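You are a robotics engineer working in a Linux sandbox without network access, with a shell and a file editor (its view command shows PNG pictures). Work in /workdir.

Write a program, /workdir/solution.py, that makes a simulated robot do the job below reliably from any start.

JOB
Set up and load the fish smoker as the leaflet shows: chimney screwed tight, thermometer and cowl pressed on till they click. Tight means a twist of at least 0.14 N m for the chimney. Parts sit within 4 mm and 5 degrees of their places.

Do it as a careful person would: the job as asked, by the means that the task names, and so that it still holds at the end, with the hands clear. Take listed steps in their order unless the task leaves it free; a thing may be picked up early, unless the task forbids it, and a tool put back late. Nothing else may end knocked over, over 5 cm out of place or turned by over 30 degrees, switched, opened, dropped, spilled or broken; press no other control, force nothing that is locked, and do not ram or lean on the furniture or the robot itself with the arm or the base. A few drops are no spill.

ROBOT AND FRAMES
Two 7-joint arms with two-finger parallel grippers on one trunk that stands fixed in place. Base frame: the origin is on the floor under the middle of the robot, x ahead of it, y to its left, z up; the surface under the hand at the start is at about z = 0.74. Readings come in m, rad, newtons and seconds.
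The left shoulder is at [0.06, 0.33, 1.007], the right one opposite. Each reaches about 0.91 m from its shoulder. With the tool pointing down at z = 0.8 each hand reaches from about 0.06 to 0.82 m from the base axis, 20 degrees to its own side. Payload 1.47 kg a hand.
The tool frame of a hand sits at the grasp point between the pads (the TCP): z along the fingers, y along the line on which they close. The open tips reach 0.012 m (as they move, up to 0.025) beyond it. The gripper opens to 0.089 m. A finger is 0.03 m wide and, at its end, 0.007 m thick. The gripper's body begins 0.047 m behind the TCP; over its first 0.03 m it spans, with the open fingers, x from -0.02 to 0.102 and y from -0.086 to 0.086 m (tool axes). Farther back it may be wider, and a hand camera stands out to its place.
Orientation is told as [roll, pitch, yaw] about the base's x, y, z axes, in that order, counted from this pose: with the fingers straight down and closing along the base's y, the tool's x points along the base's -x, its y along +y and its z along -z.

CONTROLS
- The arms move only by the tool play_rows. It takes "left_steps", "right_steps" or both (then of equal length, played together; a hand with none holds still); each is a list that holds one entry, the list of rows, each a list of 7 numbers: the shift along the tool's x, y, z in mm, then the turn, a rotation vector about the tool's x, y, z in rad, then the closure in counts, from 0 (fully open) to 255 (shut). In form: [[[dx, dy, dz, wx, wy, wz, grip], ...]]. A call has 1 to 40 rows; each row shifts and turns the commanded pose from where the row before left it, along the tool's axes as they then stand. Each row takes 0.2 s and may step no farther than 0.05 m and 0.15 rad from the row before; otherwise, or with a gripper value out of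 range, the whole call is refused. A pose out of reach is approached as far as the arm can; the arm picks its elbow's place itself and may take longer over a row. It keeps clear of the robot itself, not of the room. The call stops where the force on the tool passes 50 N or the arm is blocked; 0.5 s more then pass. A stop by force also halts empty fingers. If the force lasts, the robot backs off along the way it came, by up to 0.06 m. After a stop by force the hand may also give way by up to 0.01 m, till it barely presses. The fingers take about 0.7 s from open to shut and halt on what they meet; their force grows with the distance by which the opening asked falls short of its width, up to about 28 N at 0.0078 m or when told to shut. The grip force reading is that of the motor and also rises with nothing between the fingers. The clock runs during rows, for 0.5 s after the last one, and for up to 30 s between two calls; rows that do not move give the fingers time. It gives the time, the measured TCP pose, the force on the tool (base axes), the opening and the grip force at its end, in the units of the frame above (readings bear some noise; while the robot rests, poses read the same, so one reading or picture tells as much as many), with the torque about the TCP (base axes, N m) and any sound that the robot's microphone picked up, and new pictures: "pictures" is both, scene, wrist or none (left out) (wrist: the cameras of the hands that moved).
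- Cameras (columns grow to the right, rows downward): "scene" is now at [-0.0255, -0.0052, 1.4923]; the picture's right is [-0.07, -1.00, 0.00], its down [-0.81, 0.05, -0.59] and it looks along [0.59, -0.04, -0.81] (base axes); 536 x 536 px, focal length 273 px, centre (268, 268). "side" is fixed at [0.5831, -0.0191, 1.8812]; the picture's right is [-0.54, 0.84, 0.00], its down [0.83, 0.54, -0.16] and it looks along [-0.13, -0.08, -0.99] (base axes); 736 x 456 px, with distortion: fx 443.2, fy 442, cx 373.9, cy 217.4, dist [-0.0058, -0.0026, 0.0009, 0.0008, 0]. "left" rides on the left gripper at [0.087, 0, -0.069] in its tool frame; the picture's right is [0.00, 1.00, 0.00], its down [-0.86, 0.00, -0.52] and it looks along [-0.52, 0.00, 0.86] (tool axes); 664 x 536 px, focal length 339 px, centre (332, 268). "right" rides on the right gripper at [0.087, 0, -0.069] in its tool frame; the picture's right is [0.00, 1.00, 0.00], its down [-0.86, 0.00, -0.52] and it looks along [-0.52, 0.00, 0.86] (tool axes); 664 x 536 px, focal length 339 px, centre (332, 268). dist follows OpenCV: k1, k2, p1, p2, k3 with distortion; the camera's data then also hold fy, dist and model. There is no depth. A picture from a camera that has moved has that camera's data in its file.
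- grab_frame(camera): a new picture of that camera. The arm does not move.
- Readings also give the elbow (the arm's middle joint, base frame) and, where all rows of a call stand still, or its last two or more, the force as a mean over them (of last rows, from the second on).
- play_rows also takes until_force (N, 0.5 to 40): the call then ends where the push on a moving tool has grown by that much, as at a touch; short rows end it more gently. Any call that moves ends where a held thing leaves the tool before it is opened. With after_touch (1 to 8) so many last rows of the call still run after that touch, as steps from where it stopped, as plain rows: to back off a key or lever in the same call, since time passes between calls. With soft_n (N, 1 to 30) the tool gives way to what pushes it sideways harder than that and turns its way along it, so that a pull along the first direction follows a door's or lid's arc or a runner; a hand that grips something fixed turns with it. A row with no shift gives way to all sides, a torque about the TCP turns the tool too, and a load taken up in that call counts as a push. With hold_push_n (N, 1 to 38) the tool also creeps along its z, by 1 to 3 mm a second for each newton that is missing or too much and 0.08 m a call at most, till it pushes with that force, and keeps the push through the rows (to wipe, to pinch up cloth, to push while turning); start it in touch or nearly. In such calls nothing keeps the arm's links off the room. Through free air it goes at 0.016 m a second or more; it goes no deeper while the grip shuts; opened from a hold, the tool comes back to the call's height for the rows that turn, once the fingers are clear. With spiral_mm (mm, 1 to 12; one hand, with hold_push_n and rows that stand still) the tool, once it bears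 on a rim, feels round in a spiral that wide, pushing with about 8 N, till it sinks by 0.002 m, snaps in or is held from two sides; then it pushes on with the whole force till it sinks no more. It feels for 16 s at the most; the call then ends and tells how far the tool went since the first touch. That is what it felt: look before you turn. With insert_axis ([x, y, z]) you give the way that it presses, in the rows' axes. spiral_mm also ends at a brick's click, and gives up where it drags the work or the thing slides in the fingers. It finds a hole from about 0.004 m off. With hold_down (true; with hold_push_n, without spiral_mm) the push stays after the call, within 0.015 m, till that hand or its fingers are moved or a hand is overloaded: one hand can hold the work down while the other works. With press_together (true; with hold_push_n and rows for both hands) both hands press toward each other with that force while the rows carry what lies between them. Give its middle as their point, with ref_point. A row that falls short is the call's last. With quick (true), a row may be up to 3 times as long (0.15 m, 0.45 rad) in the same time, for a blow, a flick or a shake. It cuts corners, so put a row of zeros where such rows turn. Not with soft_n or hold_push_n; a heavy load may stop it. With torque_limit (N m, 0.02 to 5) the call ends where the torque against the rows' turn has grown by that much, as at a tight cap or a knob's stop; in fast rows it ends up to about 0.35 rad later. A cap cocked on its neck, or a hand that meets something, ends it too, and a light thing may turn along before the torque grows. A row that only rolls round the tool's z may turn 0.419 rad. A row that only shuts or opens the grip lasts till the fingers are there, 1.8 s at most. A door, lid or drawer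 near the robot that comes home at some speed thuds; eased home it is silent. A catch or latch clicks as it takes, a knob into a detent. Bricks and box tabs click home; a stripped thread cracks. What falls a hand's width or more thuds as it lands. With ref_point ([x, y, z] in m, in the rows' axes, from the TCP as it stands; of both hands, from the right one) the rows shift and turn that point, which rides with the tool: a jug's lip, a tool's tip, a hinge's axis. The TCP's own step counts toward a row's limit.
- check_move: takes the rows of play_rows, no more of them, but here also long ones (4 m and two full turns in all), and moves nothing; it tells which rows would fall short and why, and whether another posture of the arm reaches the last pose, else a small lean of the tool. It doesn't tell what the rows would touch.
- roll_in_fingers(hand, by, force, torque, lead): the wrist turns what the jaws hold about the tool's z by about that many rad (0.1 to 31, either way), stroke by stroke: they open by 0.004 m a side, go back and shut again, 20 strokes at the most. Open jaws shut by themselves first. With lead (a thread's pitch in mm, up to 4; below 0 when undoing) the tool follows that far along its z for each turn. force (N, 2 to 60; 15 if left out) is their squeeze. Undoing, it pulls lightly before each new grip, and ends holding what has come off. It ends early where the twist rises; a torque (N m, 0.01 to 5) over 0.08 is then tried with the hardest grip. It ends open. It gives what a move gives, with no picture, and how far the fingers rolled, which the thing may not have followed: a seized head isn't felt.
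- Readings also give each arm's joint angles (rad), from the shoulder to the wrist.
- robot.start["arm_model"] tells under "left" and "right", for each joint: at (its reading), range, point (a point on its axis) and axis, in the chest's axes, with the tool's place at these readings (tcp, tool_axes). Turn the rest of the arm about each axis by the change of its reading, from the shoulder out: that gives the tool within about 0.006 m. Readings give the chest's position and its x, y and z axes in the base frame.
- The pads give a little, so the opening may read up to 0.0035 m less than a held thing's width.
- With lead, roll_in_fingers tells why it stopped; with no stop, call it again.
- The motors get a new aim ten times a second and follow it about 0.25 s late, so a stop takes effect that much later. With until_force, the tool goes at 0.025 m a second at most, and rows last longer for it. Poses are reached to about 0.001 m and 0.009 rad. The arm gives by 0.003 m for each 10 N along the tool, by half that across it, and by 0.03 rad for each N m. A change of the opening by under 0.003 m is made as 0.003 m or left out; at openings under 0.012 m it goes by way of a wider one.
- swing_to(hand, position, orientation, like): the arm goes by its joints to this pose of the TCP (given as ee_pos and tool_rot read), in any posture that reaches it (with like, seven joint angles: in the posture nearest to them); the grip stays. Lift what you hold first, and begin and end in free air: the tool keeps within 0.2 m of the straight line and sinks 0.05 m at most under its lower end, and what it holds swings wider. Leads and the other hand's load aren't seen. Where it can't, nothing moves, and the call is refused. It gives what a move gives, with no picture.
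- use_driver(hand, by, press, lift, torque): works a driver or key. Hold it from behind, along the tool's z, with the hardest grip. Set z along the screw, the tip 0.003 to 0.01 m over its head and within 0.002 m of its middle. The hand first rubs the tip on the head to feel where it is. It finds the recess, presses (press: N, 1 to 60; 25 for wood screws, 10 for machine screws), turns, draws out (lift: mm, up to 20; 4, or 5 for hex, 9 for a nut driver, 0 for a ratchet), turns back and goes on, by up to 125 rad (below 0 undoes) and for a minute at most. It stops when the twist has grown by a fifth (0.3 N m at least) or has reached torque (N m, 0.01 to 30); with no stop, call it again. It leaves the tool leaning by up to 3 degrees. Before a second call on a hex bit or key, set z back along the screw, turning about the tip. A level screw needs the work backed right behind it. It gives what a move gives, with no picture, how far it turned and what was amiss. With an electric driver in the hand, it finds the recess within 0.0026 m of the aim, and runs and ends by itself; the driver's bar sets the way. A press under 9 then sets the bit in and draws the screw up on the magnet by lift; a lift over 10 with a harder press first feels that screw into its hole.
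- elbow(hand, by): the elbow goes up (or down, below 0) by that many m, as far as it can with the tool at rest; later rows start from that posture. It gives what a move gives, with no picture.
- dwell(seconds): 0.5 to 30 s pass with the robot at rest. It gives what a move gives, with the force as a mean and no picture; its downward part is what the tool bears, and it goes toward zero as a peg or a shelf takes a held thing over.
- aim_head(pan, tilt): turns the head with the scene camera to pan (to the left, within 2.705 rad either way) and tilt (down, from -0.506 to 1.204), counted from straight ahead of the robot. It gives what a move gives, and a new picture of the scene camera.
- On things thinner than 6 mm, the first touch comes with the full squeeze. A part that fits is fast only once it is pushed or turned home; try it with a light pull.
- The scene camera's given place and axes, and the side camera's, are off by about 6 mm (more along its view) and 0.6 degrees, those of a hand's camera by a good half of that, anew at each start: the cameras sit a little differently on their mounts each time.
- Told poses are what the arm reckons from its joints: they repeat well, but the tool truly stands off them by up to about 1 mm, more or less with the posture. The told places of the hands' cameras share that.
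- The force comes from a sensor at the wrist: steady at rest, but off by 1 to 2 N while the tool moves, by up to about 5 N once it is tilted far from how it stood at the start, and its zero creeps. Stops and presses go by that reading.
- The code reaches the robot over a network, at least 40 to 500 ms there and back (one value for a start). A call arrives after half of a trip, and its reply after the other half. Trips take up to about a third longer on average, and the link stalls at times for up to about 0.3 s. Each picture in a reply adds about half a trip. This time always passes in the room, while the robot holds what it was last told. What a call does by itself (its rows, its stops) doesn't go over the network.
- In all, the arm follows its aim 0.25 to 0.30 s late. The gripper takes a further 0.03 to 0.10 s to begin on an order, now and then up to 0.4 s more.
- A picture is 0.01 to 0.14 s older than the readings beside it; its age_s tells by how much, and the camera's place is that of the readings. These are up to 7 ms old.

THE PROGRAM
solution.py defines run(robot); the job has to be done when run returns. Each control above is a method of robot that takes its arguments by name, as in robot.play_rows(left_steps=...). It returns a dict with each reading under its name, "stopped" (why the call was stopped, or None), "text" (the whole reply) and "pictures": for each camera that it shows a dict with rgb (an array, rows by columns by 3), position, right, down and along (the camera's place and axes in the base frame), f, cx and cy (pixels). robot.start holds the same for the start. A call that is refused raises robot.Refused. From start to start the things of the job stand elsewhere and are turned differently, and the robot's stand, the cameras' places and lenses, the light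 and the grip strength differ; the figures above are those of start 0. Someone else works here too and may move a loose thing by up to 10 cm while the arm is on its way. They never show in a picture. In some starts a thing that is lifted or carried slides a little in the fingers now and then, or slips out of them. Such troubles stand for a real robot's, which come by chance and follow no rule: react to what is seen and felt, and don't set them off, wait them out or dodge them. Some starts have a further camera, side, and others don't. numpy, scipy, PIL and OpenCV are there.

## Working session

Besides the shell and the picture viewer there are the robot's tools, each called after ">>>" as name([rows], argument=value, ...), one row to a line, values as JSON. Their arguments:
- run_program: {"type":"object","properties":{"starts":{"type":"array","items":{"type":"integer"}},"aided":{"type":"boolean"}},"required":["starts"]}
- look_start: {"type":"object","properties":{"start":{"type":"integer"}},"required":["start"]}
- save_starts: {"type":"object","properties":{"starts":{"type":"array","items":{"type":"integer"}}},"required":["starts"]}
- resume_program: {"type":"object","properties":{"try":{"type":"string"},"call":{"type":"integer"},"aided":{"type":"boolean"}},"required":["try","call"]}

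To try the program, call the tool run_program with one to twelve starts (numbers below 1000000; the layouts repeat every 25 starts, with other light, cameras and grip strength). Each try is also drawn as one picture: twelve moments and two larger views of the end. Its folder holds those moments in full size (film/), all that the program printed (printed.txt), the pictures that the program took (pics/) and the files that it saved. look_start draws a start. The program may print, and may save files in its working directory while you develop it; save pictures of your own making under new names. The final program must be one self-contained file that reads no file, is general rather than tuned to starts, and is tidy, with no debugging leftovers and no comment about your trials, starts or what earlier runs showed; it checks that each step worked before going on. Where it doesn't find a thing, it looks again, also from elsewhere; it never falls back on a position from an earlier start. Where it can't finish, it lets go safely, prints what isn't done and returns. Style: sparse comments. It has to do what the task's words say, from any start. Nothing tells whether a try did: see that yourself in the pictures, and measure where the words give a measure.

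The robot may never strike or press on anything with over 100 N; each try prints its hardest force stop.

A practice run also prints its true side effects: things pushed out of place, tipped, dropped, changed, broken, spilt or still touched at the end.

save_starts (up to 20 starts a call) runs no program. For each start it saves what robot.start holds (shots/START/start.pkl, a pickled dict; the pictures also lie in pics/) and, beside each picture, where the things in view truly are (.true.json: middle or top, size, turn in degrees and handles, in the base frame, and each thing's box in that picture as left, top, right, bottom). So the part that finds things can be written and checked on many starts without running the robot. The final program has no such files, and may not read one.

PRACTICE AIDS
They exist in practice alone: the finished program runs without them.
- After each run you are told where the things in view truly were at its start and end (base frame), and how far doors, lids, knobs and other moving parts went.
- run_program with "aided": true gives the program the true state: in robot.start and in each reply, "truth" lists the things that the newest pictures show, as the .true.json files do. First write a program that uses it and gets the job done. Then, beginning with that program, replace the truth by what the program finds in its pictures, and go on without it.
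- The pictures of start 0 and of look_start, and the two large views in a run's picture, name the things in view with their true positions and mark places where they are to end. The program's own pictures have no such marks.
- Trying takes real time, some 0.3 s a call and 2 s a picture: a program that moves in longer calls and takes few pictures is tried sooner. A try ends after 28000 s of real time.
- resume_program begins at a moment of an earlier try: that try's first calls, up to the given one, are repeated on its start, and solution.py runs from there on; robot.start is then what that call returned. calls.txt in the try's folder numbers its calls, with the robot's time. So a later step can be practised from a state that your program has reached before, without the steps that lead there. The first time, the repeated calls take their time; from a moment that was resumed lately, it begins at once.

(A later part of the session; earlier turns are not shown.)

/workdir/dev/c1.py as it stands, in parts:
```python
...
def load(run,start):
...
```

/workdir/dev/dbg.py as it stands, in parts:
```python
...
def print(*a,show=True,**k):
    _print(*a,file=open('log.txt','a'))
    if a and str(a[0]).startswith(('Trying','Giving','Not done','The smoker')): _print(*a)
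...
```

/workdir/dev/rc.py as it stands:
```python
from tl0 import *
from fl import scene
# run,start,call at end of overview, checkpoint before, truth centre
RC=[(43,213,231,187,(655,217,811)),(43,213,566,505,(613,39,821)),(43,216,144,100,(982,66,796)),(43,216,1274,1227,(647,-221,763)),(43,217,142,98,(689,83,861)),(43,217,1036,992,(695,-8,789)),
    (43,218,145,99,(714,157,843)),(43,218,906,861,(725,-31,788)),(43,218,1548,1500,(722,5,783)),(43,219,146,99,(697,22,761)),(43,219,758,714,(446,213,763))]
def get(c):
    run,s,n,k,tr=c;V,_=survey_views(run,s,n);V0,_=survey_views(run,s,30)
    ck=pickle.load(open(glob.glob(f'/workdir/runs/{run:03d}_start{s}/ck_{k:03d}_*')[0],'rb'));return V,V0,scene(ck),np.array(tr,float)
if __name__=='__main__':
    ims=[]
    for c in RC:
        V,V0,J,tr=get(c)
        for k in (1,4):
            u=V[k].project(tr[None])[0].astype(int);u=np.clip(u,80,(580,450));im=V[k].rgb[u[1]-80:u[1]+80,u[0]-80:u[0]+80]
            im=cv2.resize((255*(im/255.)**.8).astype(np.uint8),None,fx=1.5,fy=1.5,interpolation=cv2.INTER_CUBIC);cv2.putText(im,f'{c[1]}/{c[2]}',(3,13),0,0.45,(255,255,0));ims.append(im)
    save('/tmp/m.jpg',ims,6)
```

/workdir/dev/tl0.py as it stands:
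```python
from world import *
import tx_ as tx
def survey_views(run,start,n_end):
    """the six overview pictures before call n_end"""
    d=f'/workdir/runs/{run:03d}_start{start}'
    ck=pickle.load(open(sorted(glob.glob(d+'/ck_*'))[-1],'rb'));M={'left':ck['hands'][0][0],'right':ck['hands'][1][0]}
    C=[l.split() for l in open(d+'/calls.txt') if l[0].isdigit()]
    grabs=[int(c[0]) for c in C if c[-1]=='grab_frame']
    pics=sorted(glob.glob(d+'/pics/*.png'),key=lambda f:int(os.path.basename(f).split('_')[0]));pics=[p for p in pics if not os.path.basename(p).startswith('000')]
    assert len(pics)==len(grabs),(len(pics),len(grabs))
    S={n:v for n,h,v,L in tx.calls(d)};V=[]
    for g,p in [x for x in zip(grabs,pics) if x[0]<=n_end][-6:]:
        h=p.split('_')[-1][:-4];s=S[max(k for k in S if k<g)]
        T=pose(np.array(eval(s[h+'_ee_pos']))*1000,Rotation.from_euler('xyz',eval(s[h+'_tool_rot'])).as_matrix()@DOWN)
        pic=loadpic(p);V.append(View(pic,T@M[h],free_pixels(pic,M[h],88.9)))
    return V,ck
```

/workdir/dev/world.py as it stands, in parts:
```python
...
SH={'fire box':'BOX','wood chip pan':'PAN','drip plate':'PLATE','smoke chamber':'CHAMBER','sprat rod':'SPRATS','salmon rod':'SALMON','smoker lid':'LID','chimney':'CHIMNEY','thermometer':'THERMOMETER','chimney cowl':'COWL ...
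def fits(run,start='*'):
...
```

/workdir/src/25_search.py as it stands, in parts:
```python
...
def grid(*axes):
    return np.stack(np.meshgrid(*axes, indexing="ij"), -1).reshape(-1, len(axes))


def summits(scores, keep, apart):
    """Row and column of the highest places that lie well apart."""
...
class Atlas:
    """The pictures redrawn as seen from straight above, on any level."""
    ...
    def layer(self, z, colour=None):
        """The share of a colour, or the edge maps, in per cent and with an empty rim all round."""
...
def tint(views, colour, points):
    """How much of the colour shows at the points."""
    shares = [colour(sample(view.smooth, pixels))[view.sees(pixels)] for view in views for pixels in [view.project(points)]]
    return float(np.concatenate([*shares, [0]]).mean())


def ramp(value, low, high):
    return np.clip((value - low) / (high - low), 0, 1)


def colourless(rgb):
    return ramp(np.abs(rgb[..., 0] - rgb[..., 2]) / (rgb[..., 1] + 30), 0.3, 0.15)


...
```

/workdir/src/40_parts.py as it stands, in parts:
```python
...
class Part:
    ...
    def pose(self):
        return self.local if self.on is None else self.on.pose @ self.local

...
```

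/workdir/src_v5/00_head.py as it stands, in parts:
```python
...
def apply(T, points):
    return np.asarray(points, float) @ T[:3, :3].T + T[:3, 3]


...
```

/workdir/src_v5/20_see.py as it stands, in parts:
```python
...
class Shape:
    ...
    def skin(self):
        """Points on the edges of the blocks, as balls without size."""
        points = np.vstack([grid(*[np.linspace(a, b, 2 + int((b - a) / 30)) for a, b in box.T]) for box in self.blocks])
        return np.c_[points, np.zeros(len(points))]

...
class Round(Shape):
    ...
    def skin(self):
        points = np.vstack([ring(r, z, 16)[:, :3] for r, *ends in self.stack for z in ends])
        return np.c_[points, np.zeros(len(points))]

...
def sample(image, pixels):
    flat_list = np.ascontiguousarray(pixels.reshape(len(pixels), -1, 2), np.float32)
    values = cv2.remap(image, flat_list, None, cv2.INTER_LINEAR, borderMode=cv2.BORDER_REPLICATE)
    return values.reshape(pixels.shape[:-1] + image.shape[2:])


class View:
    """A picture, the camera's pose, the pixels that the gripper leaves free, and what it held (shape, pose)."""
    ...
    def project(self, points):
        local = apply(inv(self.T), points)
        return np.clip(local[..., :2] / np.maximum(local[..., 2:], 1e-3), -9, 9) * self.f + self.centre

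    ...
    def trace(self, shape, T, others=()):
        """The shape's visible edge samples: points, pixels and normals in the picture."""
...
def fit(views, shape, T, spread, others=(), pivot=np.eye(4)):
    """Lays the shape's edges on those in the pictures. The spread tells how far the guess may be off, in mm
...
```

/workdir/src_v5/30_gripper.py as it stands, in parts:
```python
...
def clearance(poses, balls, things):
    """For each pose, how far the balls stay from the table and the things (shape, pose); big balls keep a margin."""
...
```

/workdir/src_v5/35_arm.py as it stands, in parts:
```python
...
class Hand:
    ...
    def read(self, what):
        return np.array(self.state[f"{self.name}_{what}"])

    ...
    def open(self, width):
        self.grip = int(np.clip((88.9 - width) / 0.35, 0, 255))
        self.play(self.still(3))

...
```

View /tmp/m.jpg

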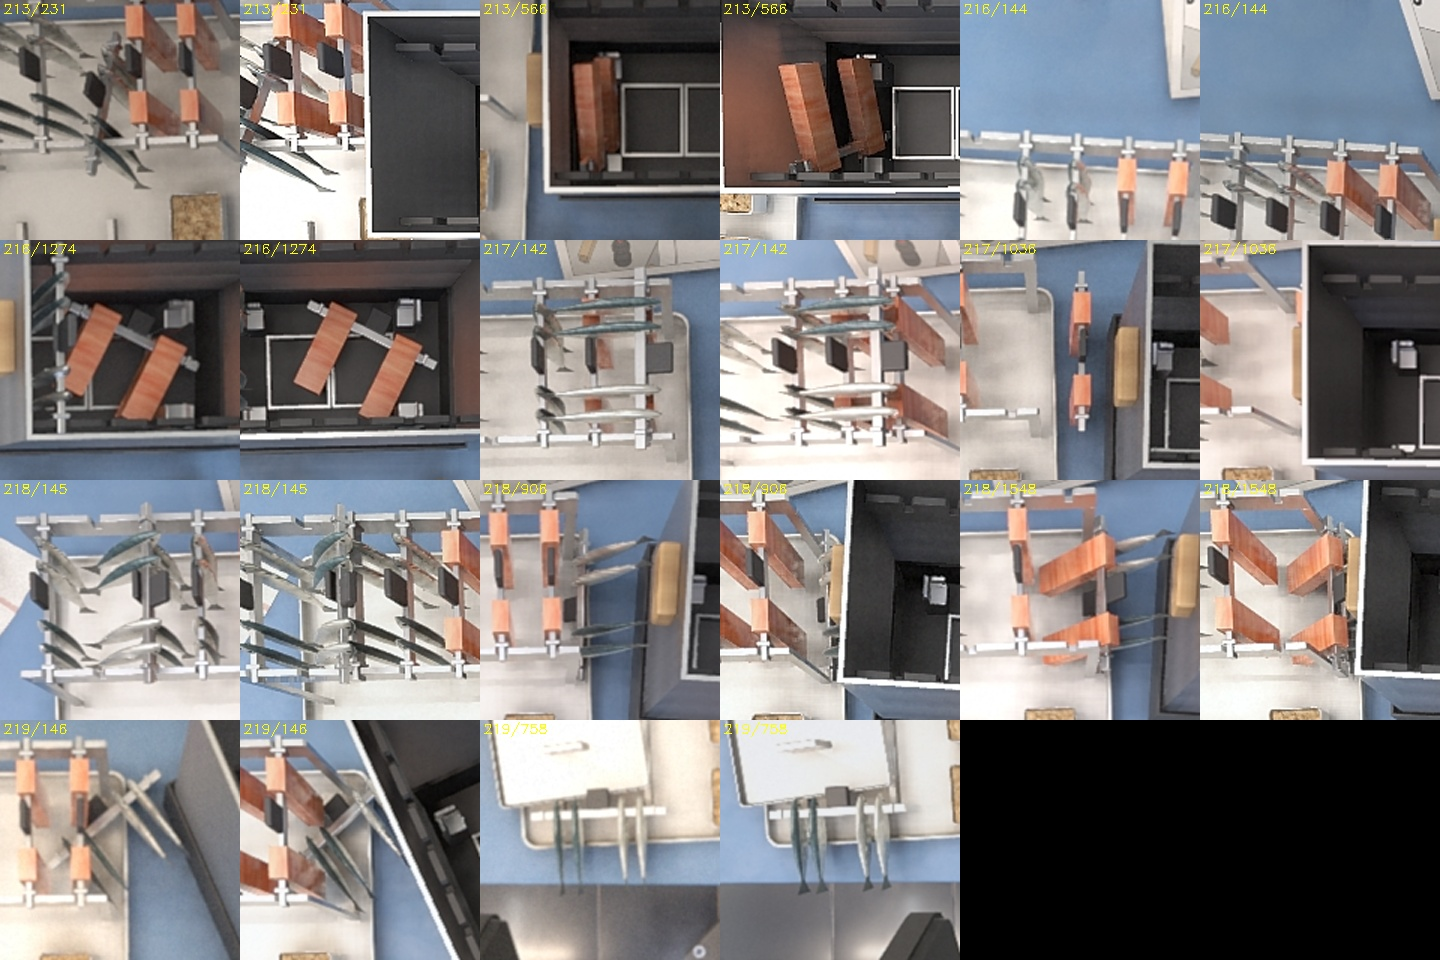

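```bash
cd /workdir/dev; cat > rs.py <<'E'
from world import *
def dark(rgb): return colourless(rgb)*ramp(rgb[...,1],150,100)
def stream(run,start,lim=10**9):
    with open(f'/workdir/runs/{run:03d}_start{start}/fits.pkl','rb') as f:
        while True:
            try: n,kind,name,T0,T,score,vs,others=pickle.load(f)
            except EOFError: return
            if kind!='study' or 'rod' not in name or n>lim: continue
            V=[]
            for png,VT,ff,c,free,*loads in vs:
                rgb=cv2.imdecode(png,1);V.append(View({'rgb':rgb,'f':ff,'cx':c[0]+.5,'cy':c[1]+.5},VT,np.unpackbits(free)[:rgb.shape[0]*rgb.shape[1]].reshape(rgb.shape[:2])))
            yield n,globals()[SH[name]],T,score,V,[(globals()[SH[a]],b) for a,b in others]
def med(V,P):
    return np.median(np.concatenate([sample(v.smooth,v.project(P))[:,1] for v in V]))
if __name__=='__main__':
  for run,start in [(43,213),(43,216),(43,217),(43,218),(43,219),(43,220),(43,221)]:
    for n,S,T,score,V,O in stream(run,start):
        if score<0.36: continue
        _,e=fit(V,S,T,(.1,.1,.1,.1,.1,.1),O);M=apply(T,S.marks);B=apply(T,grid([0],(-62,-16,-6,0,6,16,62),[0]))
        sk=S.skin();room=clearance(T,sk,O)[0]
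        print(start,n,T[:3,3].round(),T[:3,2].round(1),'score %.2f edge %.2f black %.2f dark %.2f tab %3.0f bar %3.0f room %.0f n %d'%(score,e,tint(V,black,M),tint(V,dark,M),med(V,M),med(V,B),room,sum(len(v.trace(S,T,O)[0]) for v in V)),flush=True)
E
python rs.py | cut -c1-150
```

```text
213 12 [688. 219. 847.] [ 0. -0.  1.] score 0.51 edge 0.45 black 0.96 dark 0.96 tab  40 bar 108 room 8 n 442
213 23 [622. -43. 890.] [1.  0.2 0.2] score 0.37 edge 0.26 black 0.89 dark 0.91 tab  27 bar  25 room -1 n 361
213 25 [663. 219. 836.] [0.3 0.1 0.9] score 0.59 edge 0.45 black 0.96 dark 0.96 tab  40 bar  69 room 0 n 428
213 28 [665. 220. 836.] [0.3 0.  0.9] score 0.58 edge 0.44 black 0.96 dark 0.96 tab  35 bar  82 room -1 n 432
213 31 [665. 220. 836.] [0.3 0.  0.9] score 0.59 edge 0.45 black 0.96 dark 0.96 tab  42 bar  87 room -1 n 427
213 34 [665. 218. 835.] [0.3 0.  0.9] score 0.58 edge 0.44 black 0.96 dark 0.96 tab  40 bar  88 room -0 n 426
213 37 [666. 219. 835.] [ 0.4 -0.   0.9] score 0.55 edge 0.41 black 0.96 dark 0.96 tab  44 bar  91 room -0 n 426
213 42 [612. -82. 908.] [-0.1 -1.  -0.1] score 0.37 edge 0.23 black 0.95 dark 0.96 tab  37 bar  30 room 2 n 335
213 48 [605. -43. 878.] [ 1.  -0.  -0.2] score 0.42 edge 0.29 black 0.96 dark 0.96 tab  28 bar  18 room 2 n 358
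213 50 [488. -30. 768.] [-1.  -0.1  0.1] score 0.37 edge 0.25 black 0.87 dark 0.96 tab  58 bar  59 room -2 n 400
213 56 [607. -36. 891.] [ 1.  -0.  -0.2] score 0.41 edge 0.27 black 0.96 dark 0.96 tab  20 bar  38 room 2 n 357
213 64 [606. -42. 886.] [ 1.  -0.  -0.1] score 0.40 edge 0.26 black 0.96 dark 0.96 tab  19 bar  34 room 2 n 359
213 65 [609. -76. 888.] [ 0.   0.9 -0.4] score 0.38 edge 0.23 black 0.96 dark 0.96 tab  28 bar  28 room -4 n 263
213 72 [607. -39. 888.] [ 1.  -0.  -0.2] score 0.40 edge 0.26 black 0.96 dark 0.96 tab  23 bar  38 room 2 n 358
213 73 [645. -50. 904.] [-1.   0.  -0.3] score 0.36 edge 0.26 black 0.83 dark 0.86 tab  26 bar  37 room 1 n 289
213 76 [472. -51. 767.] [1.  0.1 0.1] score 0.39 edge 0.26 black 0.93 dark 0.96 tab  55 bar  58 room -4 n 222
213 77 [472. -54. 766.] [1.  0.1 0. ] score 0.38 edge 0.28 black 0.86 dark 0.96 tab  59 bar  63 room -5 n 272
213 80 [606. -42. 885.] [ 1.  -0.  -0.1] score 0.40 edge 0.26 black 0.96 dark 0.96 tab  21 bar  34 room 2 n 357
213 83 [473. -61. 746.] [1.  0.2 0. ] score 0.36 edge 0.28 black 0.89 dark 0.96 tab  51 bar  71 room -6 n 149
213 88 [606. -41. 881.] [ 1.   0.  -0.2] score 0.43 edge 0.29 black 0.96 dark 0.96 tab  29 bar  21 room 3 n 345
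216 25 [ 646. -120.  891.] [ 0.   0.9 -0.3] score 0.39 edge 0.25 black 0.96 dark 0.96 tab  20 bar  23 room -1 n 258
216 33 [ 646. -119.  892.] [ 0.   0.9 -0.4] score 0.38 edge 0.24 black 0.96 dark 0.96 tab  16 bar  23 room -1 n 266
216 35 [ 634. -188.  880.] [ 1.  -0.   0.3] score 0.37 edge 0.23 black 0.96 dark 0.96 tab  28 bar  19 room 2 n 382
216 46 [674. -12. 824.] [-0.2  0.1  1. ] score 0.49 edge 0.46 black 0.77 dark 0.92 tab  58 bar 148 room -7 n 182
216 52 [ 646. -120.  890.] [ 0.   0.9 -0.3] score 0.38 edge 0.24 black 0.96 dark 0.96 tab  16 bar  23 room -1 n 265
216 59 [ 660. -130.  893.] [-1.   0.1 -0.3] score 0.38 edge 0.24 black 0.96 dark 0.96 tab  14 bar  22 room 4 n 229
216 66 [676.  30. 820.] [-0.2 -0.   1. ] score 0.41 edge 0.44 black 0.71 dark 0.88 tab  68 bar 153 room -8 n 146
216 68 [ 645. -120.  891.] [ 0.   0.9 -0.4] score 0.38 edge 0.26 black 0.96 dark 0.96 tab  19 bar  22 room -2 n 253
216 73 [ 645. -119.  892.] [ 0.   0.9 -0.3] score 0.40 edge 0.26 black 0.96 dark 0.96 tab  18 bar  21 room -1 n 267
216 74 [681. 199. 841.] [0.1 0.  1. ] score 0.62 edge 0.50 black 0.87 dark 0.96 tab  59 bar 124 room -2 n 440
216 91 [ 657. -189.  898.] [-0.9  0.1 -0.3] score 0.37 edge 0.25 black 0.88 dark 0.94 tab  17 bar  30 room -1 n 288
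216 93 [ 709. -194.  796.] [-1.   0.1  0. ] score 0.36 edge 0.34 black 0.55 dark 0.61 tab  40 bar  68 room -3 n 217
216 96 [ 649. -142.  909.] [0. 1. 0.] score 0.37 edge 0.24 black 0.91 dark 0.96 tab  22 bar  12 room 4 n 272
216 98 [ 658. -199.  891.] [-0.9 -0.3 -0.3] score 0.38 edge 0.24 black 0.94 dark 0.96 tab  20 bar  22 room -1 n 235
216 105 [ 652. -152.  898.] [ 0.  -1.  -0.2] score 0.36 edge 0.22 black 0.96 dark 0.96 tab   7 bar  22 room -4 n 272
216 114 [ 659. -202.  892.] [-1.  -0.  -0.3] score 0.42 edge 0.29 black 0.92 dark 0.95 tab  20 bar  27 room -1 n 247
217 18 [661. -37. 906.] [-0. -1. -0.] score 0.37 edge 0.27 black 0.81 dark 0.86 tab  43 bar 115 room -1 n 254
217 19 [640. -97. 885.] [ 1. -0. -0.] score 0.36 edge 0.24 black 0.96 dark 0.96 tab  27 bar  20 room -5 n 261
217 24 [646. -41. 917.] [-0. -1. -0.] score 0.37 edge 0.23 black 0.96 dark 0.96 tab  32 bar 124 room -0 n 309
217 51 [ 644. -142.  886.] [ 0.   1.  -0.3] score 0.36 edge 0.22 black 0.96 dark 0.96 tab  28 bar  28 room -1 n 299
217 58 [ 643. -141.  888.] [ 0.   1.  -0.3] score 0.37 edge 0.23 black 0.96 dark 0.96 tab  24 bar  26 room -0 n 303
217 62 [694. 135. 842.] [ 0.1 -0.1  1. ] score 0.66 edge 0.52 black 0.96 dark 0.96 tab  45 bar 107 room 1 n 450
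217 74 [689. 117. 831.] [ 0.3 -0.   1. ] score 0.64 edge 0.50 black 0.96 dark 0.96 tab  38 bar 122 room -1 n 436
217 77 [690. 117. 831.] [ 0.3 -0.   1. ] score 0.62 edge 0.48 black 0.96 dark 0.96 tab  38 bar 117 room -0 n 435
217 80 [690. 117. 831.] [ 0.3 -0.   1. ] score 0.63 edge 0.49 black 0.96 dark 0.96 tab  37 bar 122 room 0 n 435
217 83 [692. 117. 831.] [ 0.3 -0.   1. ] score 0.62 edge 0.48 black 0.96 dark 0.96 tab  32 bar 106 room 3 n 432
217 86 [692. 117. 831.] [ 0.3 -0.   1. ] score 0.61 edge 0.47 black 0.96 dark 0.96 tab  35 bar 126 room 2 n 432
218 15 [714. 133. 862.] [-0.  -0.8  0.6] score 0.37 edge 0.38 black 0.47 dark 0.96 tab  83 bar 205 room -1 n 455
218 18 [702. -69. 917.] [-0. -1.  0.] score 0.39 edge 0.26 black 0.96 dark 0.96 tab  31 bar 177 room -0 n 368
218 19 [ 664. -129.  892.] [ 1.  -0.2  0. ] score 0.37 edge 0.23 black 0.96 dark 0.96 tab  23 bar  30 room 2 n 290
218 25 [678. -76. 878.] [ 0.  -1.   0.1] score 0.42 edge 0.28 black 0.96 dark 0.96 tab  27 bar  31 room -1 n 383
218 33 [681. -75. 880.] [-0.1 -1.   0.2] score 0.38 edge 0.25 black 0.96 dark 0.96 tab  26 bar  33 room -1 n 389
218 34 [ 687. -130.  875.] [ 0.9 -0.   0.5] score 0.38 edge 0.24 black 0.96 dark 0.96 tab  14 bar  28 room -1 n 368
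218 35 [ 703. -169.  889.] [-1.  -0.  -0.3] score 0.38 edge 0.23 black 0.96 dark 0.96 tab  22 bar  29 room 3 n 278
218 38 [726.  17. 818.] [-0.  -0.1  1. ] score 0.46 edge 0.46 black 0.70 dark 0.87 tab  67 bar 130 room -7 n 110
218 41 [700. -70. 921.] [-0.1 -1.  -0.1] score 0.39 edge 0.25 black 0.96 dark 0.96 tab  30 bar 138 room -0 n 361
218 42 [ 667. -140.  913.] [ 1.  -0.1 -0.1] score 0.37 edge 0.23 black 0.96 dark 0.96 tab  20 bar  24 room 3 n 279
218 43 [ 704. -169.  888.] [-0.9 -0.  -0.3] score 0.38 edge 0.23 black 0.96 dark 0.96 tab  25 bar  27 room 2 n 280
218 49 [684. -69. 924.] [-0.1 -1.  -0.2] score 0.39 edge 0.25 black 0.96 dark 0.96 tab  29 bar 122 room 0 n 341
218 50 [ 687. -129.  873.] [ 0.9 -0.1  0.5] score 0.37 edge 0.23 black 0.96 dark 0.96 tab  14 bar  27 room -1 n 368
218 51 [ 703. -170.  888.] [-1.   0.  -0.3] score 0.38 edge 0.23 black 0.96 dark 0.96 tab  24 bar  27 room 3 n 278
218 57 [ 687. -129.  875.] [ 0.9 -0.   0.5] score 0.37 edge 0.23 black 0.96 dark 0.96 tab  16 bar  26 room -1 n 361
218 59 [ 702. -184.  890.] [-0.9 -0.  -0.3] score 0.38 edge 0.24 black 0.96 dark 0.96 tab  28 bar  25 room 1 n 273
218 65 [731. -21. 750.] [0. 1. 0.] score 0.50 edge 0.52 black 0.64 dark 0.69 tab  42 bar  82 room -6 n 204
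218 70 [ 630. -259.  812.] [-1.  -0.1 -0.1] score 0.38 edge 0.35 black 0.64 dark 0.96 tab  75 bar  94 room -1 n 133
218 71 [701. -71. 922.] [-0.  -1.  -0.1] score 0.39 edge 0.26 black 0.96 dark 0.96 tab  29 bar 127 room -0 n 358
218 72 [ 687. -129.  874.] [ 0.9 -0.1  0.5] score 0.36 edge 0.23 black 0.96 dark 0.96 tab  16 bar  27 room -1 n 365
218 76 [725.  14. 822.] [0.1 0.1 1. ] score 0.46 edge 0.38 black 0.88 dark 0.96 tab  60 bar  96 room -6 n 141
218 78 [689. -70. 918.] [-0.1 -1.  -0.1] score 0.40 edge 0.26 black 0.96 dark 0.96 tab  27 bar 142 room -1 n 336
218 79 [ 667. -135.  915.] [ 1.  -0.1 -0.2] score 0.38 edge 0.23 black 0.96 dark 0.96 tab  21 bar  28 room 0 n 279
218 84 [ 608. -268.  817.] [-0.1 -1.   0.2] score 0.36 edge 0.25 black 0.94 dark 0.96 tab  34 bar  40 room -5 n 178
218 86 [683. -75. 881.] [ 0.1 -1.   0. ] score 0.39 edge 0.24 black 0.96 dark 0.96 tab  24 bar  31 room -1 n 382
218 87 [ 667. -136.  917.] [ 1.  -0.  -0.1] score 0.37 edge 0.23 black 0.96 dark 0.96 tab  23 bar  30 room 1 n 303
218 88 [ 703. -169.  888.] [-1.  -0.  -0.3] score 0.37 edge 0.23 black 0.96 dark 0.96 tab  23 bar  21 room 2 n 297
218 91 [727.  16. 822.] [-0.   0.1  1. ] score 0.38 edge 0.37 black 0.73 dark 0.96 tab  70 bar  97 room -7 n 118
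218 94 [689. -70. 919.] [-0.  -1.  -0.2] score 0.39 edge 0.25 black 0.96 dark 0.96 tab  33 bar 138 room -1 n 331
218 95 [ 687. -129.  874.] [ 0.9 -0.   0.5] score 0.37 edge 0.23 black 0.96 dark 0.96 tab  17 bar  27 room -1 n 362
218 99 [726.  16. 821.] [0.  0.1 1. ] score 0.44 edge 0.40 black 0.78 dark 0.96 tab  67 bar  81 room -7 n 121
218 100 [732. -18. 757.] [-0.   1.   0.1] score 0.55 edge 0.53 black 0.68 dark 0.96 tab  40 bar  54 room -6 n 226
218 109 [689. -70. 921.] [-0.1 -1.  -0.2] score 0.44 edge 0.30 black 0.96 dark 0.96 tab  29 bar 136 room -1 n 345
218 116 [701. -71. 917.] [-0. -1.  0.] score 0.40 edge 0.27 black 0.96 dark 0.96 tab  30 bar 194 room -1 n 384
218 124 [686. -70. 918.] [-0.1 -1.  -0.1] score 0.40 edge 0.27 black 0.96 dark 0.96 tab  32 bar 144 room -1 n 362
218 126 [ 703. -170.  888.] [-0.9  0.  -0.3] score 0.37 edge 0.23 black 0.96 dark 0.96 tab  27 bar  28 room 4 n 293
218 132 [685. -70. 919.] [-0.1 -1.  -0.2] score 0.43 edge 0.29 black 0.96 dark 0.96 tab  32 bar 135 room -1 n 356
218 137 [ 631. -261.  807.] [-1.   0.1 -0.2] score 0.43 edge 0.41 black 0.70 dark 0.96 tab  73 bar  84 room -6 n 97
218 140 [679. -75. 889.] [ 0.1 -1.  -0.1] score 0.38 edge 0.24 black 0.96 dark 0.96 tab  24 bar  29 room -1 n 311
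218 142 [ 703. -169.  888.] [-1.   0.  -0.3] score 0.37 edge 0.24 black 0.96 dark 0.96 tab  25 bar  20 room 3 n 311
218 148 [684. -70. 922.] [-0.1 -1.  -0.2] score 0.42 edge 0.28 black 0.96 dark 0.96 tab  31 bar 132 room -0 n 361
219 12 [762. -89. 916.] [-0.9 -0.4 -0.1] score 0.41 edge 0.27 black 0.96 dark 0.96 tab  34 bar 219 room -1 n 251
219 23 [766. -89. 916.] [-0.9 -0.4  0. ] score 0.39 edge 0.26 black 0.96 dark 0.96 tab  43 bar 155 room -1 n 283
219 24 [ 725. -124.  909.] [-0.8 -0.4 -0.4] score 0.38 edge 0.24 black 0.96 dark 0.96 tab  47 bar  62 room 0 n 278
219 25 [ 690. -113.  893.] [-0.9 -0.3 -0.4] score 0.40 edge 0.26 black 0.96 dark 0.96 tab  38 bar  31 room -4 n 256
219 26 [ 641. -164.  891.] [ 0.8  0.4 -0.4] score 0.42 edge 0.28 black 0.96 dark 0.96 tab  40 bar  32 room -2 n 220
219 27 [718.  38. 749.] [ 0.8  0.6 -0.1] score 0.72 edge 0.66 black 0.95 dark 0.95 tab  44 bar 142 room -6 n 197
219 32 [764. -85. 914.] [-0.9 -0.4 -0. ] score 0.42 edge 0.28 black 0.96 dark 0.96 tab  41 bar 145 room -1 n 250
219 33 [ 713. -147.  894.] [-0.4  0.9 -0.3] score 0.39 edge 0.25 black 0.96 dark 0.96 tab  46 bar  39 room 2 n 252
219 34 [ 690. -113.  894.] [-0.9 -0.3 -0.4] score 0.38 edge 0.24 black 0.96 dark 0.96 tab  36 bar  37 room -3 n 247
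219 35 [718.  38. 753.] [ 0.8  0.6 -0.1] score 0.72 edge 0.69 black 0.94 dark 0.94 tab  44 bar 136 room -9 n 134
219 38 [718.  37. 751.] [ 0.8  0.6 -0.1] score 0.73 edge 0.65 black 0.88 dark 0.88 tab  42 bar 138 room -6 n 209
219 39 [718.  38. 751.] [ 0.8  0.6 -0.1] score 0.77 edge 0.68 black 0.94 dark 0.94 tab  43 bar 138 room -6 n 201
219 40 [718.  38. 751.] [ 0.8  0.6 -0.1] score 0.77 edge 0.67 black 0.95 dark 0.95 tab  40 bar 126 room -6 n 194
219 41 [689. 229. 838.] [-0. -0.  1.] score 0.55 edge 0.46 black 0.79 dark 0.96 tab  58 bar 145 room 1 n 444
219 44 [ 640. -161.  890.] [ 0.8  0.4 -0.4] score 0.42 edge 0.29 black 0.96 dark 0.96 tab  38 bar  37 room -1 n 208
219 50 [ 736. -121.  889.] [-0.3  0.9 -0.2] score 0.38 edge 0.33 black 0.66 dark 0.73 tab  42 bar  56 room -1 n 133
219 51 [ 725. -125.  911.] [-0.8 -0.4 -0.4] score 0.36 edge 0.22 black 0.96 dark 0.96 tab  46 bar  59 room -1 n 282
219 57 [760. -88. 911.] [-0.9 -0.5 -0. ] score 0.40 edge 0.27 black 0.93 dark 0.96 tab  34 bar  61 room -1 n 261
219 58 [ 725. -125.  908.] [-0.9 -0.4 -0.4] score 0.38 edge 0.25 black 0.96 dark 0.96 tab  49 bar  62 room -1 n 281
219 64 [764. -90. 918.] [-0.9 -0.4 -0.1] score 0.38 edge 0.24 black 0.95 dark 0.96 tab  37 bar 242 room -1 n 225
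219 65 [ 717. -143.  910.] [-0.3  0.9 -0.2] score 0.37 edge 0.23 black 0.95 dark 0.96 tab  50 bar  42 room 3 n 308
219 66 [ 690. -110.  890.] [-0.8 -0.4 -0.3] score 0.38 edge 0.24 black 0.96 dark 0.96 tab  39 bar  39 room -3 n 252
219 67 [ 640. -161.  892.] [ 0.8  0.4 -0.4] score 0.43 edge 0.30 black 0.96 dark 0.96 tab  43 bar  42 room -1 n 216
219 72 [765. -87. 914.] [-0.9 -0.4 -0. ] score 0.40 edge 0.25 black 0.95 dark 0.96 tab  47 bar 138 room -1 n 190
219 73 [ 725. -125.  910.] [-0.8 -0.4 -0.4] score 0.37 edge 0.24 black 0.94 dark 0.96 tab  49 bar  60 room -0 n 287
219 74 [ 691. -114.  893.] [-0.9 -0.4 -0.4] score 0.37 edge 0.23 black 0.96 dark 0.96 tab  40 bar  33 room -3 n 260
219 75 [ 641. -164.  890.] [ 0.8  0.4 -0.4] score 0.44 edge 0.30 black 0.96 dark 0.96 tab  44 bar  40 room -1 n 221
219 80 [ 737. -121.  888.] [-0.3  0.9 -0.2] score 0.39 edge 0.37 black 0.64 dark 0.69 tab  32 bar  53 room -1 n 134
219 81 [ 724. -124.  911.] [-0.8 -0.4 -0.4] score 0.36 edge 0.23 black 0.96 dark 0.96 tab  48 bar  51 room 1 n 280
219 82 [ 690. -112.  892.] [-0.9 -0.3 -0.4] score 0.36 edge 0.24 black 0.96 dark 0.96 tab  37 bar  33 room -5 n 264
219 83 [ 640. -161.  890.] [ 0.8  0.4 -0.4] score 0.42 edge 0.29 black 0.96 dark 0.96 tab  40 bar  37 room -1 n 211
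219 89 [761. -87. 911.] [-0.9 -0.5 -0. ] score 0.40 edge 0.27 black 0.94 dark 0.96 tab  31 bar 187 room -1 n 263
219 90 [ 727. -143.  891.] [-0.3  0.9 -0.3] score 0.44 edge 0.34 black 0.82 dark 0.86 tab  46 bar  47 room -1 n 238
219 93 [700.  68. 829.] [-0.2 -0.   1. ] score 0.55 edge 0.53 black 0.55 dark 0.95 tab  77 bar 134 room -3 n 417
219 96 [699.  68. 829.] [-0.2  0.   1. ] score 0.53 edge 0.52 black 0.56 dark 0.96 tab  82 bar 122 room -3 n 411
219 99 [690.  71. 825.] [-0.3 -0.   1. ] score 0.54 edge 0.51 black 0.63 dark 0.96 tab  77 bar 139 room -1 n 402
219 105 [666.  46. 797.] [-0.7 -0.6  0.2] score 0.54 edge 0.44 black 0.83 dark 0.95 tab  67 bar 169 room -1 n 335
219 106 [665.  45. 795.] [-0.7 -0.6  0.5] score 0.54 edge 0.44 black 0.84 dark 0.96 tab  61 bar 164 room -3 n 410
220 14 [686. 177. 836.] [0. 0. 1.] score 0.67 edge 0.56 black 0.89 dark 0.89 tab  46 bar 128 room 0 n 449
220 25 [688. 217. 837.] [0. 0. 1.] score 0.69 edge 0.56 black 0.95 dark 0.96 tab  48 bar 112 room 2 n 445
220 36 [687.  95. 836.] [ 0. -0.  1.] score 0.69 edge 0.55 black 0.96 dark 0.96 tab  37 bar 132 room 1 n 456
221 12 [608. 200. 836.] [0. 0. 1.] score 0.62 edge 0.48 black 0.96 dark 0.96 tab  33 bar  86 room -2 n 449
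221 30 [ 545. -162.  890.] [ 1.  -0.1  0. ] score 0.36 edge 0.24 black 0.96 dark 0.96 tab  24 bar  71 room -5 n 254
221 46 [ 544. -162.  890.] [ 1.  -0.1  0.1] score 0.38 edge 0.25 black 0.96 dark 0.96 tab  26 bar  51 room -5 n 254
221 54 [ 545. -162.  889.] [ 1.  -0.1  0. ] score 0.37 edge 0.23 black 0.96 dark 0.96 tab  25 bar  76 room -5 n 246
221 70 [ 501. -148.  890.] [-0.  -0.9 -0.3] score 0.36 edge 0.27 black 0.96 dark 0.96 tab  21 bar  25 room -6 n 185
221 73 [605.  78. 842.] [-0.1 -0.   1. ] score 0.62 edge 0.49 black 0.96 dark 0.96 tab  29 bar  95 room 2 n 458
```

```bash
cd /workdir/dev; cat > rc2.py <<'E'
from rc import *
TABS={(213,231):(668,220,849),(217,142):(690,40,868),(217,1036):(695,-8,831),(218,145):(714,122,870),(218,906):(731,-7,750),(219,146):(729,46,749),(219,758):(488,215,762)}
def mk(a,b):
    return lambda rgb: colourless(rgb)*ramp(rgb[...,1],a,b)
COL={'black':black,'d130':mk(130,90),'d150':mk(150,100)}
def blobs(A,A0,colour,size,levels,allowed,keep=8):
    im=lambda A,z:A.layer(z,colour)[0,A.RIM:-A.RIM,A.RIM:-A.RIM]/100
    images=[im(A,z) if A0 is None else np.maximum(im(A,z)-im(A0,z),0) for z in levels]
    patches=np.array([cv2.GaussianBlur(i,(0,0),size/12)-cv2.GaussianBlur(i,(0,0),size/4.25) for i in images])*allowed
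    best,level=patches.max(0),np.take(levels,patches.argmax(0))
    return [(np.r_[A.places[at],level[at]],best[at]) for at in summits(best,keep,9)]
for c in RC:
    if (c[1],c[2]) not in TABS: continue
    V,V0,J,tr=get(c);A,A0=Atlas(V),Atlas(V0);tab=np.array(TABS[c[1],c[2]])
    cand=[r for r in J.rods if not r.done and r.local is not None]
    L=open(f'/workdir/runs/043_start{c[1]}/log.txt').read()
    z0={231:(680,351),142:(685,174),1036:(693,51),145:(710,178),906:(709,98),146:(676,135),758:(682,228)}[c[2]]
    part=min(cand,key=lambda r:norm(r.pose[:2,3]-z0))
    got={}
    A.blobs=lambda colour,size,levels,allowed: got.update(a=(size,levels,allowed)) or []
    J.patches(A,part)
    for n,col in COL.items():
        for B in (None,A0):
            R=blobs(A,B,col,*got['a']);d=[norm((p-tab)[:2]) for p,s in R];i=int(np.argmin(d))
            print(c[1:3],n,'diff' if B else '    ','rank',i,'miss',(R[i][0]-tab).round(),np.array([s for p,s in R]).round(2))
E
python rc2.py
```

```text
(213, 231) black      rank 1 miss [ 1. -1. -1.] [0.39 0.38 0.36 0.34 0.32 0.32 0.3  0.3 ]
(213, 231) black diff rank 0 miss [ 7. -1. -1.] [0.39 0.29 0.27 0.26 0.26 0.25 0.25 0.25]
(213, 231) d130      rank 7 miss [ 61. -49. -81.] [0.41 0.37 0.37 0.36 0.35 0.35 0.34 0.34]
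(213, 231) d130 diff rank 0 miss [ 16.   2. -33.] [0.37 0.29 0.26 0.25 0.25 0.24 0.24 0.23]
(213, 231) d150      rank 1 miss [-143.  116.  -97.] [0.4  0.4  0.36 0.36 0.35 0.34 0.34 0.34]
(213, 231) d150 diff rank 0 miss [ 10.  -1. -17.] [0.35 0.27 0.26 0.26 0.24 0.24 0.23 0.23]
(217, 142) black      rank 1 miss [  45.  119. -116.] [0.32 0.3  0.29 0.29 0.28 0.28 0.27 0.27]
(217, 142) black diff rank 4 miss [ 6. -7. -4.] [0.26 0.26 0.25 0.25 0.25 0.24 0.24 0.24]
(217, 142) d130      rank 1 miss [ 0. -1. -4.] [0.42 0.36 0.34 0.33 0.31 0.3  0.29 0.29]
(217, 142) d130 diff rank 0 miss [ 6. -4. -4.] [0.3  0.3  0.29 0.27 0.27 0.27 0.26 0.26]
(217, 142) d150      rank 1 miss [-3. -1. -4.] [0.43 0.34 0.34 0.33 0.33 0.32 0.3  0.3 ]
(217, 142) d150 diff rank 1 miss [24.  8. -4.] [0.31 0.3  0.29 0.27 0.27 0.27 0.26 0.25]
(217, 1036) black      rank 0 miss [ -2. 125.  17.] [0.41 0.35 0.32 0.31 0.3  0.3  0.29 0.28]
(217, 1036) black diff rank 6 miss [ 40. -52.  65.] [0.44 0.3  0.3  0.29 0.26 0.24 0.24 0.24]
(217, 1036) d130      rank 2 miss [-53. 113.  17.] [0.44 0.36 0.36 0.34 0.33 0.33 0.3  0.3 ]
(217, 1036) d130 diff rank 5 miss [-35. -52.  65.] [0.41 0.31 0.29 0.28 0.28 0.27 0.27 0.26]
(217, 1036) d150      rank 6 miss [ 85. -43.  49.] [0.44 0.35 0.33 0.33 0.33 0.32 0.32 0.32]
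(217, 1036) d150 diff rank 7 miss [ 58. -79. -63.] [0.36 0.3  0.29 0.28 0.27 0.26 0.26 0.25]
(218, 145) black      rank 2 miss [-12.  -8.  26.] [0.36 0.32 0.31 0.3  0.3  0.29 0.28 0.27]
(218, 145) black diff rank 0 miss [ -21. -206.   26.] [0.3  0.27 0.27 0.27 0.25 0.25 0.24 0.24]
(218, 145) d130      rank 1 miss [-3.  1. -6.] [0.37 0.33 0.31 0.31 0.31 0.3  0.28 0.27]
(218, 145) d130 diff rank 2 miss [-3. -2. -6.] [0.38 0.34 0.3  0.28 0.27 0.25 0.25 0.25]
(218, 145) d150      rank 7 miss [-9. -8. 10.] [0.36 0.34 0.33 0.32 0.31 0.3  0.3  0.3 ]
(218, 145) d150 diff rank 2 miss [-3. -2. -6.] [0.36 0.33 0.28 0.28 0.27 0.27 0.25 0.25]
(218, 906) black      rank 2 miss [-2.  4. 18.] [0.36 0.3  0.3  0.29 0.28 0.27 0.27 0.26]
(218, 906) black diff rank 0 miss [-2.  4. 18.] [0.3  0.28 0.27 0.26 0.24 0.24 0.24 0.24]
(218, 906) d130      rank 7 miss [ 1.  4. 18.] [0.41 0.34 0.32 0.31 0.28 0.28 0.28 0.26]
(218, 906) d130 diff rank 3 miss [ 1.  1. 18.] [0.4  0.38 0.3  0.29 0.27 0.26 0.26 0.25]
(218, 906) d150      rank 6 miss [-11.  10. 130.] [0.38 0.36 0.31 0.31 0.29 0.28 0.28 0.27]
(218, 906) d150 diff rank 4 miss [ 1.  1. 18.] [0.38 0.36 0.3  0.29 0.28 0.28 0.26 0.25]
(219, 146) black      rank 0 miss [0. 2. 3.] [0.39 0.37 0.36 0.36 0.3  0.29 0.28 0.27]
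(219, 146) black diff rank 0 miss [ 3. -1.  3.] [0.33 0.26 0.26 0.24 0.22 0.22 0.22 0.21]
(219, 146) d130      rank 3 miss [0. 2. 3.] [0.36 0.35 0.33 0.33 0.32 0.32 0.31 0.28]
(219, 146) d130 diff rank 1 miss [-12. -19.   3.] [0.35 0.32 0.3  0.3  0.25 0.25 0.24 0.24]
(219, 146) d150      rank 6 miss [0. 2. 3.] [0.35 0.35 0.33 0.33 0.3  0.3  0.29 0.28]
(219, 146) d150 diff rank 0 miss [-12. -19.   3.] [0.36 0.34 0.31 0.27 0.26 0.24 0.24 0.23]
(219, 758) black      rank 7 miss [  1. -14.   6.] [0.34 0.33 0.29 0.28 0.28 0.27 0.27 0.25]
(219, 758) black diff rank 2 miss [208.  67.  70.] [0.36 0.32 0.28 0.28 0.27 0.27 0.26 0.26]
(219, 758) d130      rank 0 miss [  1.  -5. -10.] [0.43 0.36 0.35 0.34 0.31 0.29 0.29 0.29]
(219, 758) d130 diff rank 0 miss [  1.  -5. -10.] [0.43 0.36 0.3  0.3  0.29 0.29 0.28 0.27]
(219, 758) d150      rank 0 miss [  1.  -2. -10.] [0.44 0.36 0.35 0.33 0.33 0.33 0.3  0.28]
(219, 758) d150 diff rank 0 miss [  1.  -2. -10.] [0.44 0.35 0.33 0.33 0.31 0.3  0.29 0.29]
```

```bash
cd /workdir/dev; python - <<'E'
s=open('rc2.py').read()
s=s.replace("np.maximum(im(A,z)-im(A0,z),0)","np.maximum(im(A,z)-W*im(A0,z),0)").replace("COL={'black':black,'d130':mk(130,90),'d150':mk(150,100)}","COL={'d130':mk(130,90)}").replace("for B in (None,A0):","for B,W in ((A0,0.4),(A0,0.7)):").replace("'diff' if B else '    '","W")
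open('rc2.py','w').write(s)
E
python rc2.py
```

```text
(213, 231) d130 0.4 rank 0 miss [ 7.  2. -1.] [0.33 0.29 0.26 0.24 0.24 0.24 0.24 0.23]
(213, 231) d130 0.7 rank 0 miss [ 16.   2. -33.] [0.34 0.29 0.25 0.24 0.23 0.23 0.22 0.22]
(217, 142) d130 0.4 rank 0 miss [ 3. -1. -4.] [0.32 0.27 0.26 0.26 0.25 0.24 0.23 0.22]
(217, 142) d130 0.7 rank 0 miss [ 6. -4. -4.] [0.31 0.27 0.27 0.25 0.25 0.25 0.24 0.24]
(217, 1036) d130 0.4 rank 6 miss [-20.  95.  65.] [0.39 0.34 0.28 0.27 0.25 0.25 0.24 0.23]
(217, 1036) d130 0.7 rank 6 miss [  7. -28.  49.] [0.4  0.33 0.27 0.25 0.25 0.25 0.24 0.24]
(218, 145) d130 0.4 rank 0 miss [-3. -2. -6.] [0.32 0.26 0.24 0.23 0.23 0.22 0.22 0.21]
(218, 145) d130 0.7 rank 0 miss [-3. -2. -6.] [0.32 0.29 0.26 0.26 0.24 0.24 0.23 0.22]
(218, 906) d130 0.4 rank 1 miss [ 1.  1. 18.] [0.41 0.28 0.26 0.26 0.24 0.24 0.23 0.23]
(218, 906) d130 0.7 rank 2 miss [ 1.  1. 18.] [0.41 0.3  0.29 0.26 0.24 0.23 0.23 0.22]
(219, 146) d130 0.4 rank 1 miss [6. 2. 3.] [0.28 0.25 0.25 0.22 0.22 0.22 0.21 0.21]
(219, 146) d130 0.7 rank 5 miss [6. 2. 3.] [0.3  0.29 0.25 0.25 0.24 0.23 0.21 0.21]
(219, 758) d130 0.4 rank 0 miss [  1.  -5. -10.] [0.43 0.31 0.3  0.3  0.29 0.29 0.28 0.28]
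(219, 758) d130 0.7 rank 0 miss [  1.  -5. -10.] [0.43 0.3  0.3  0.29 0.29 0.28 0.28 0.28]
```

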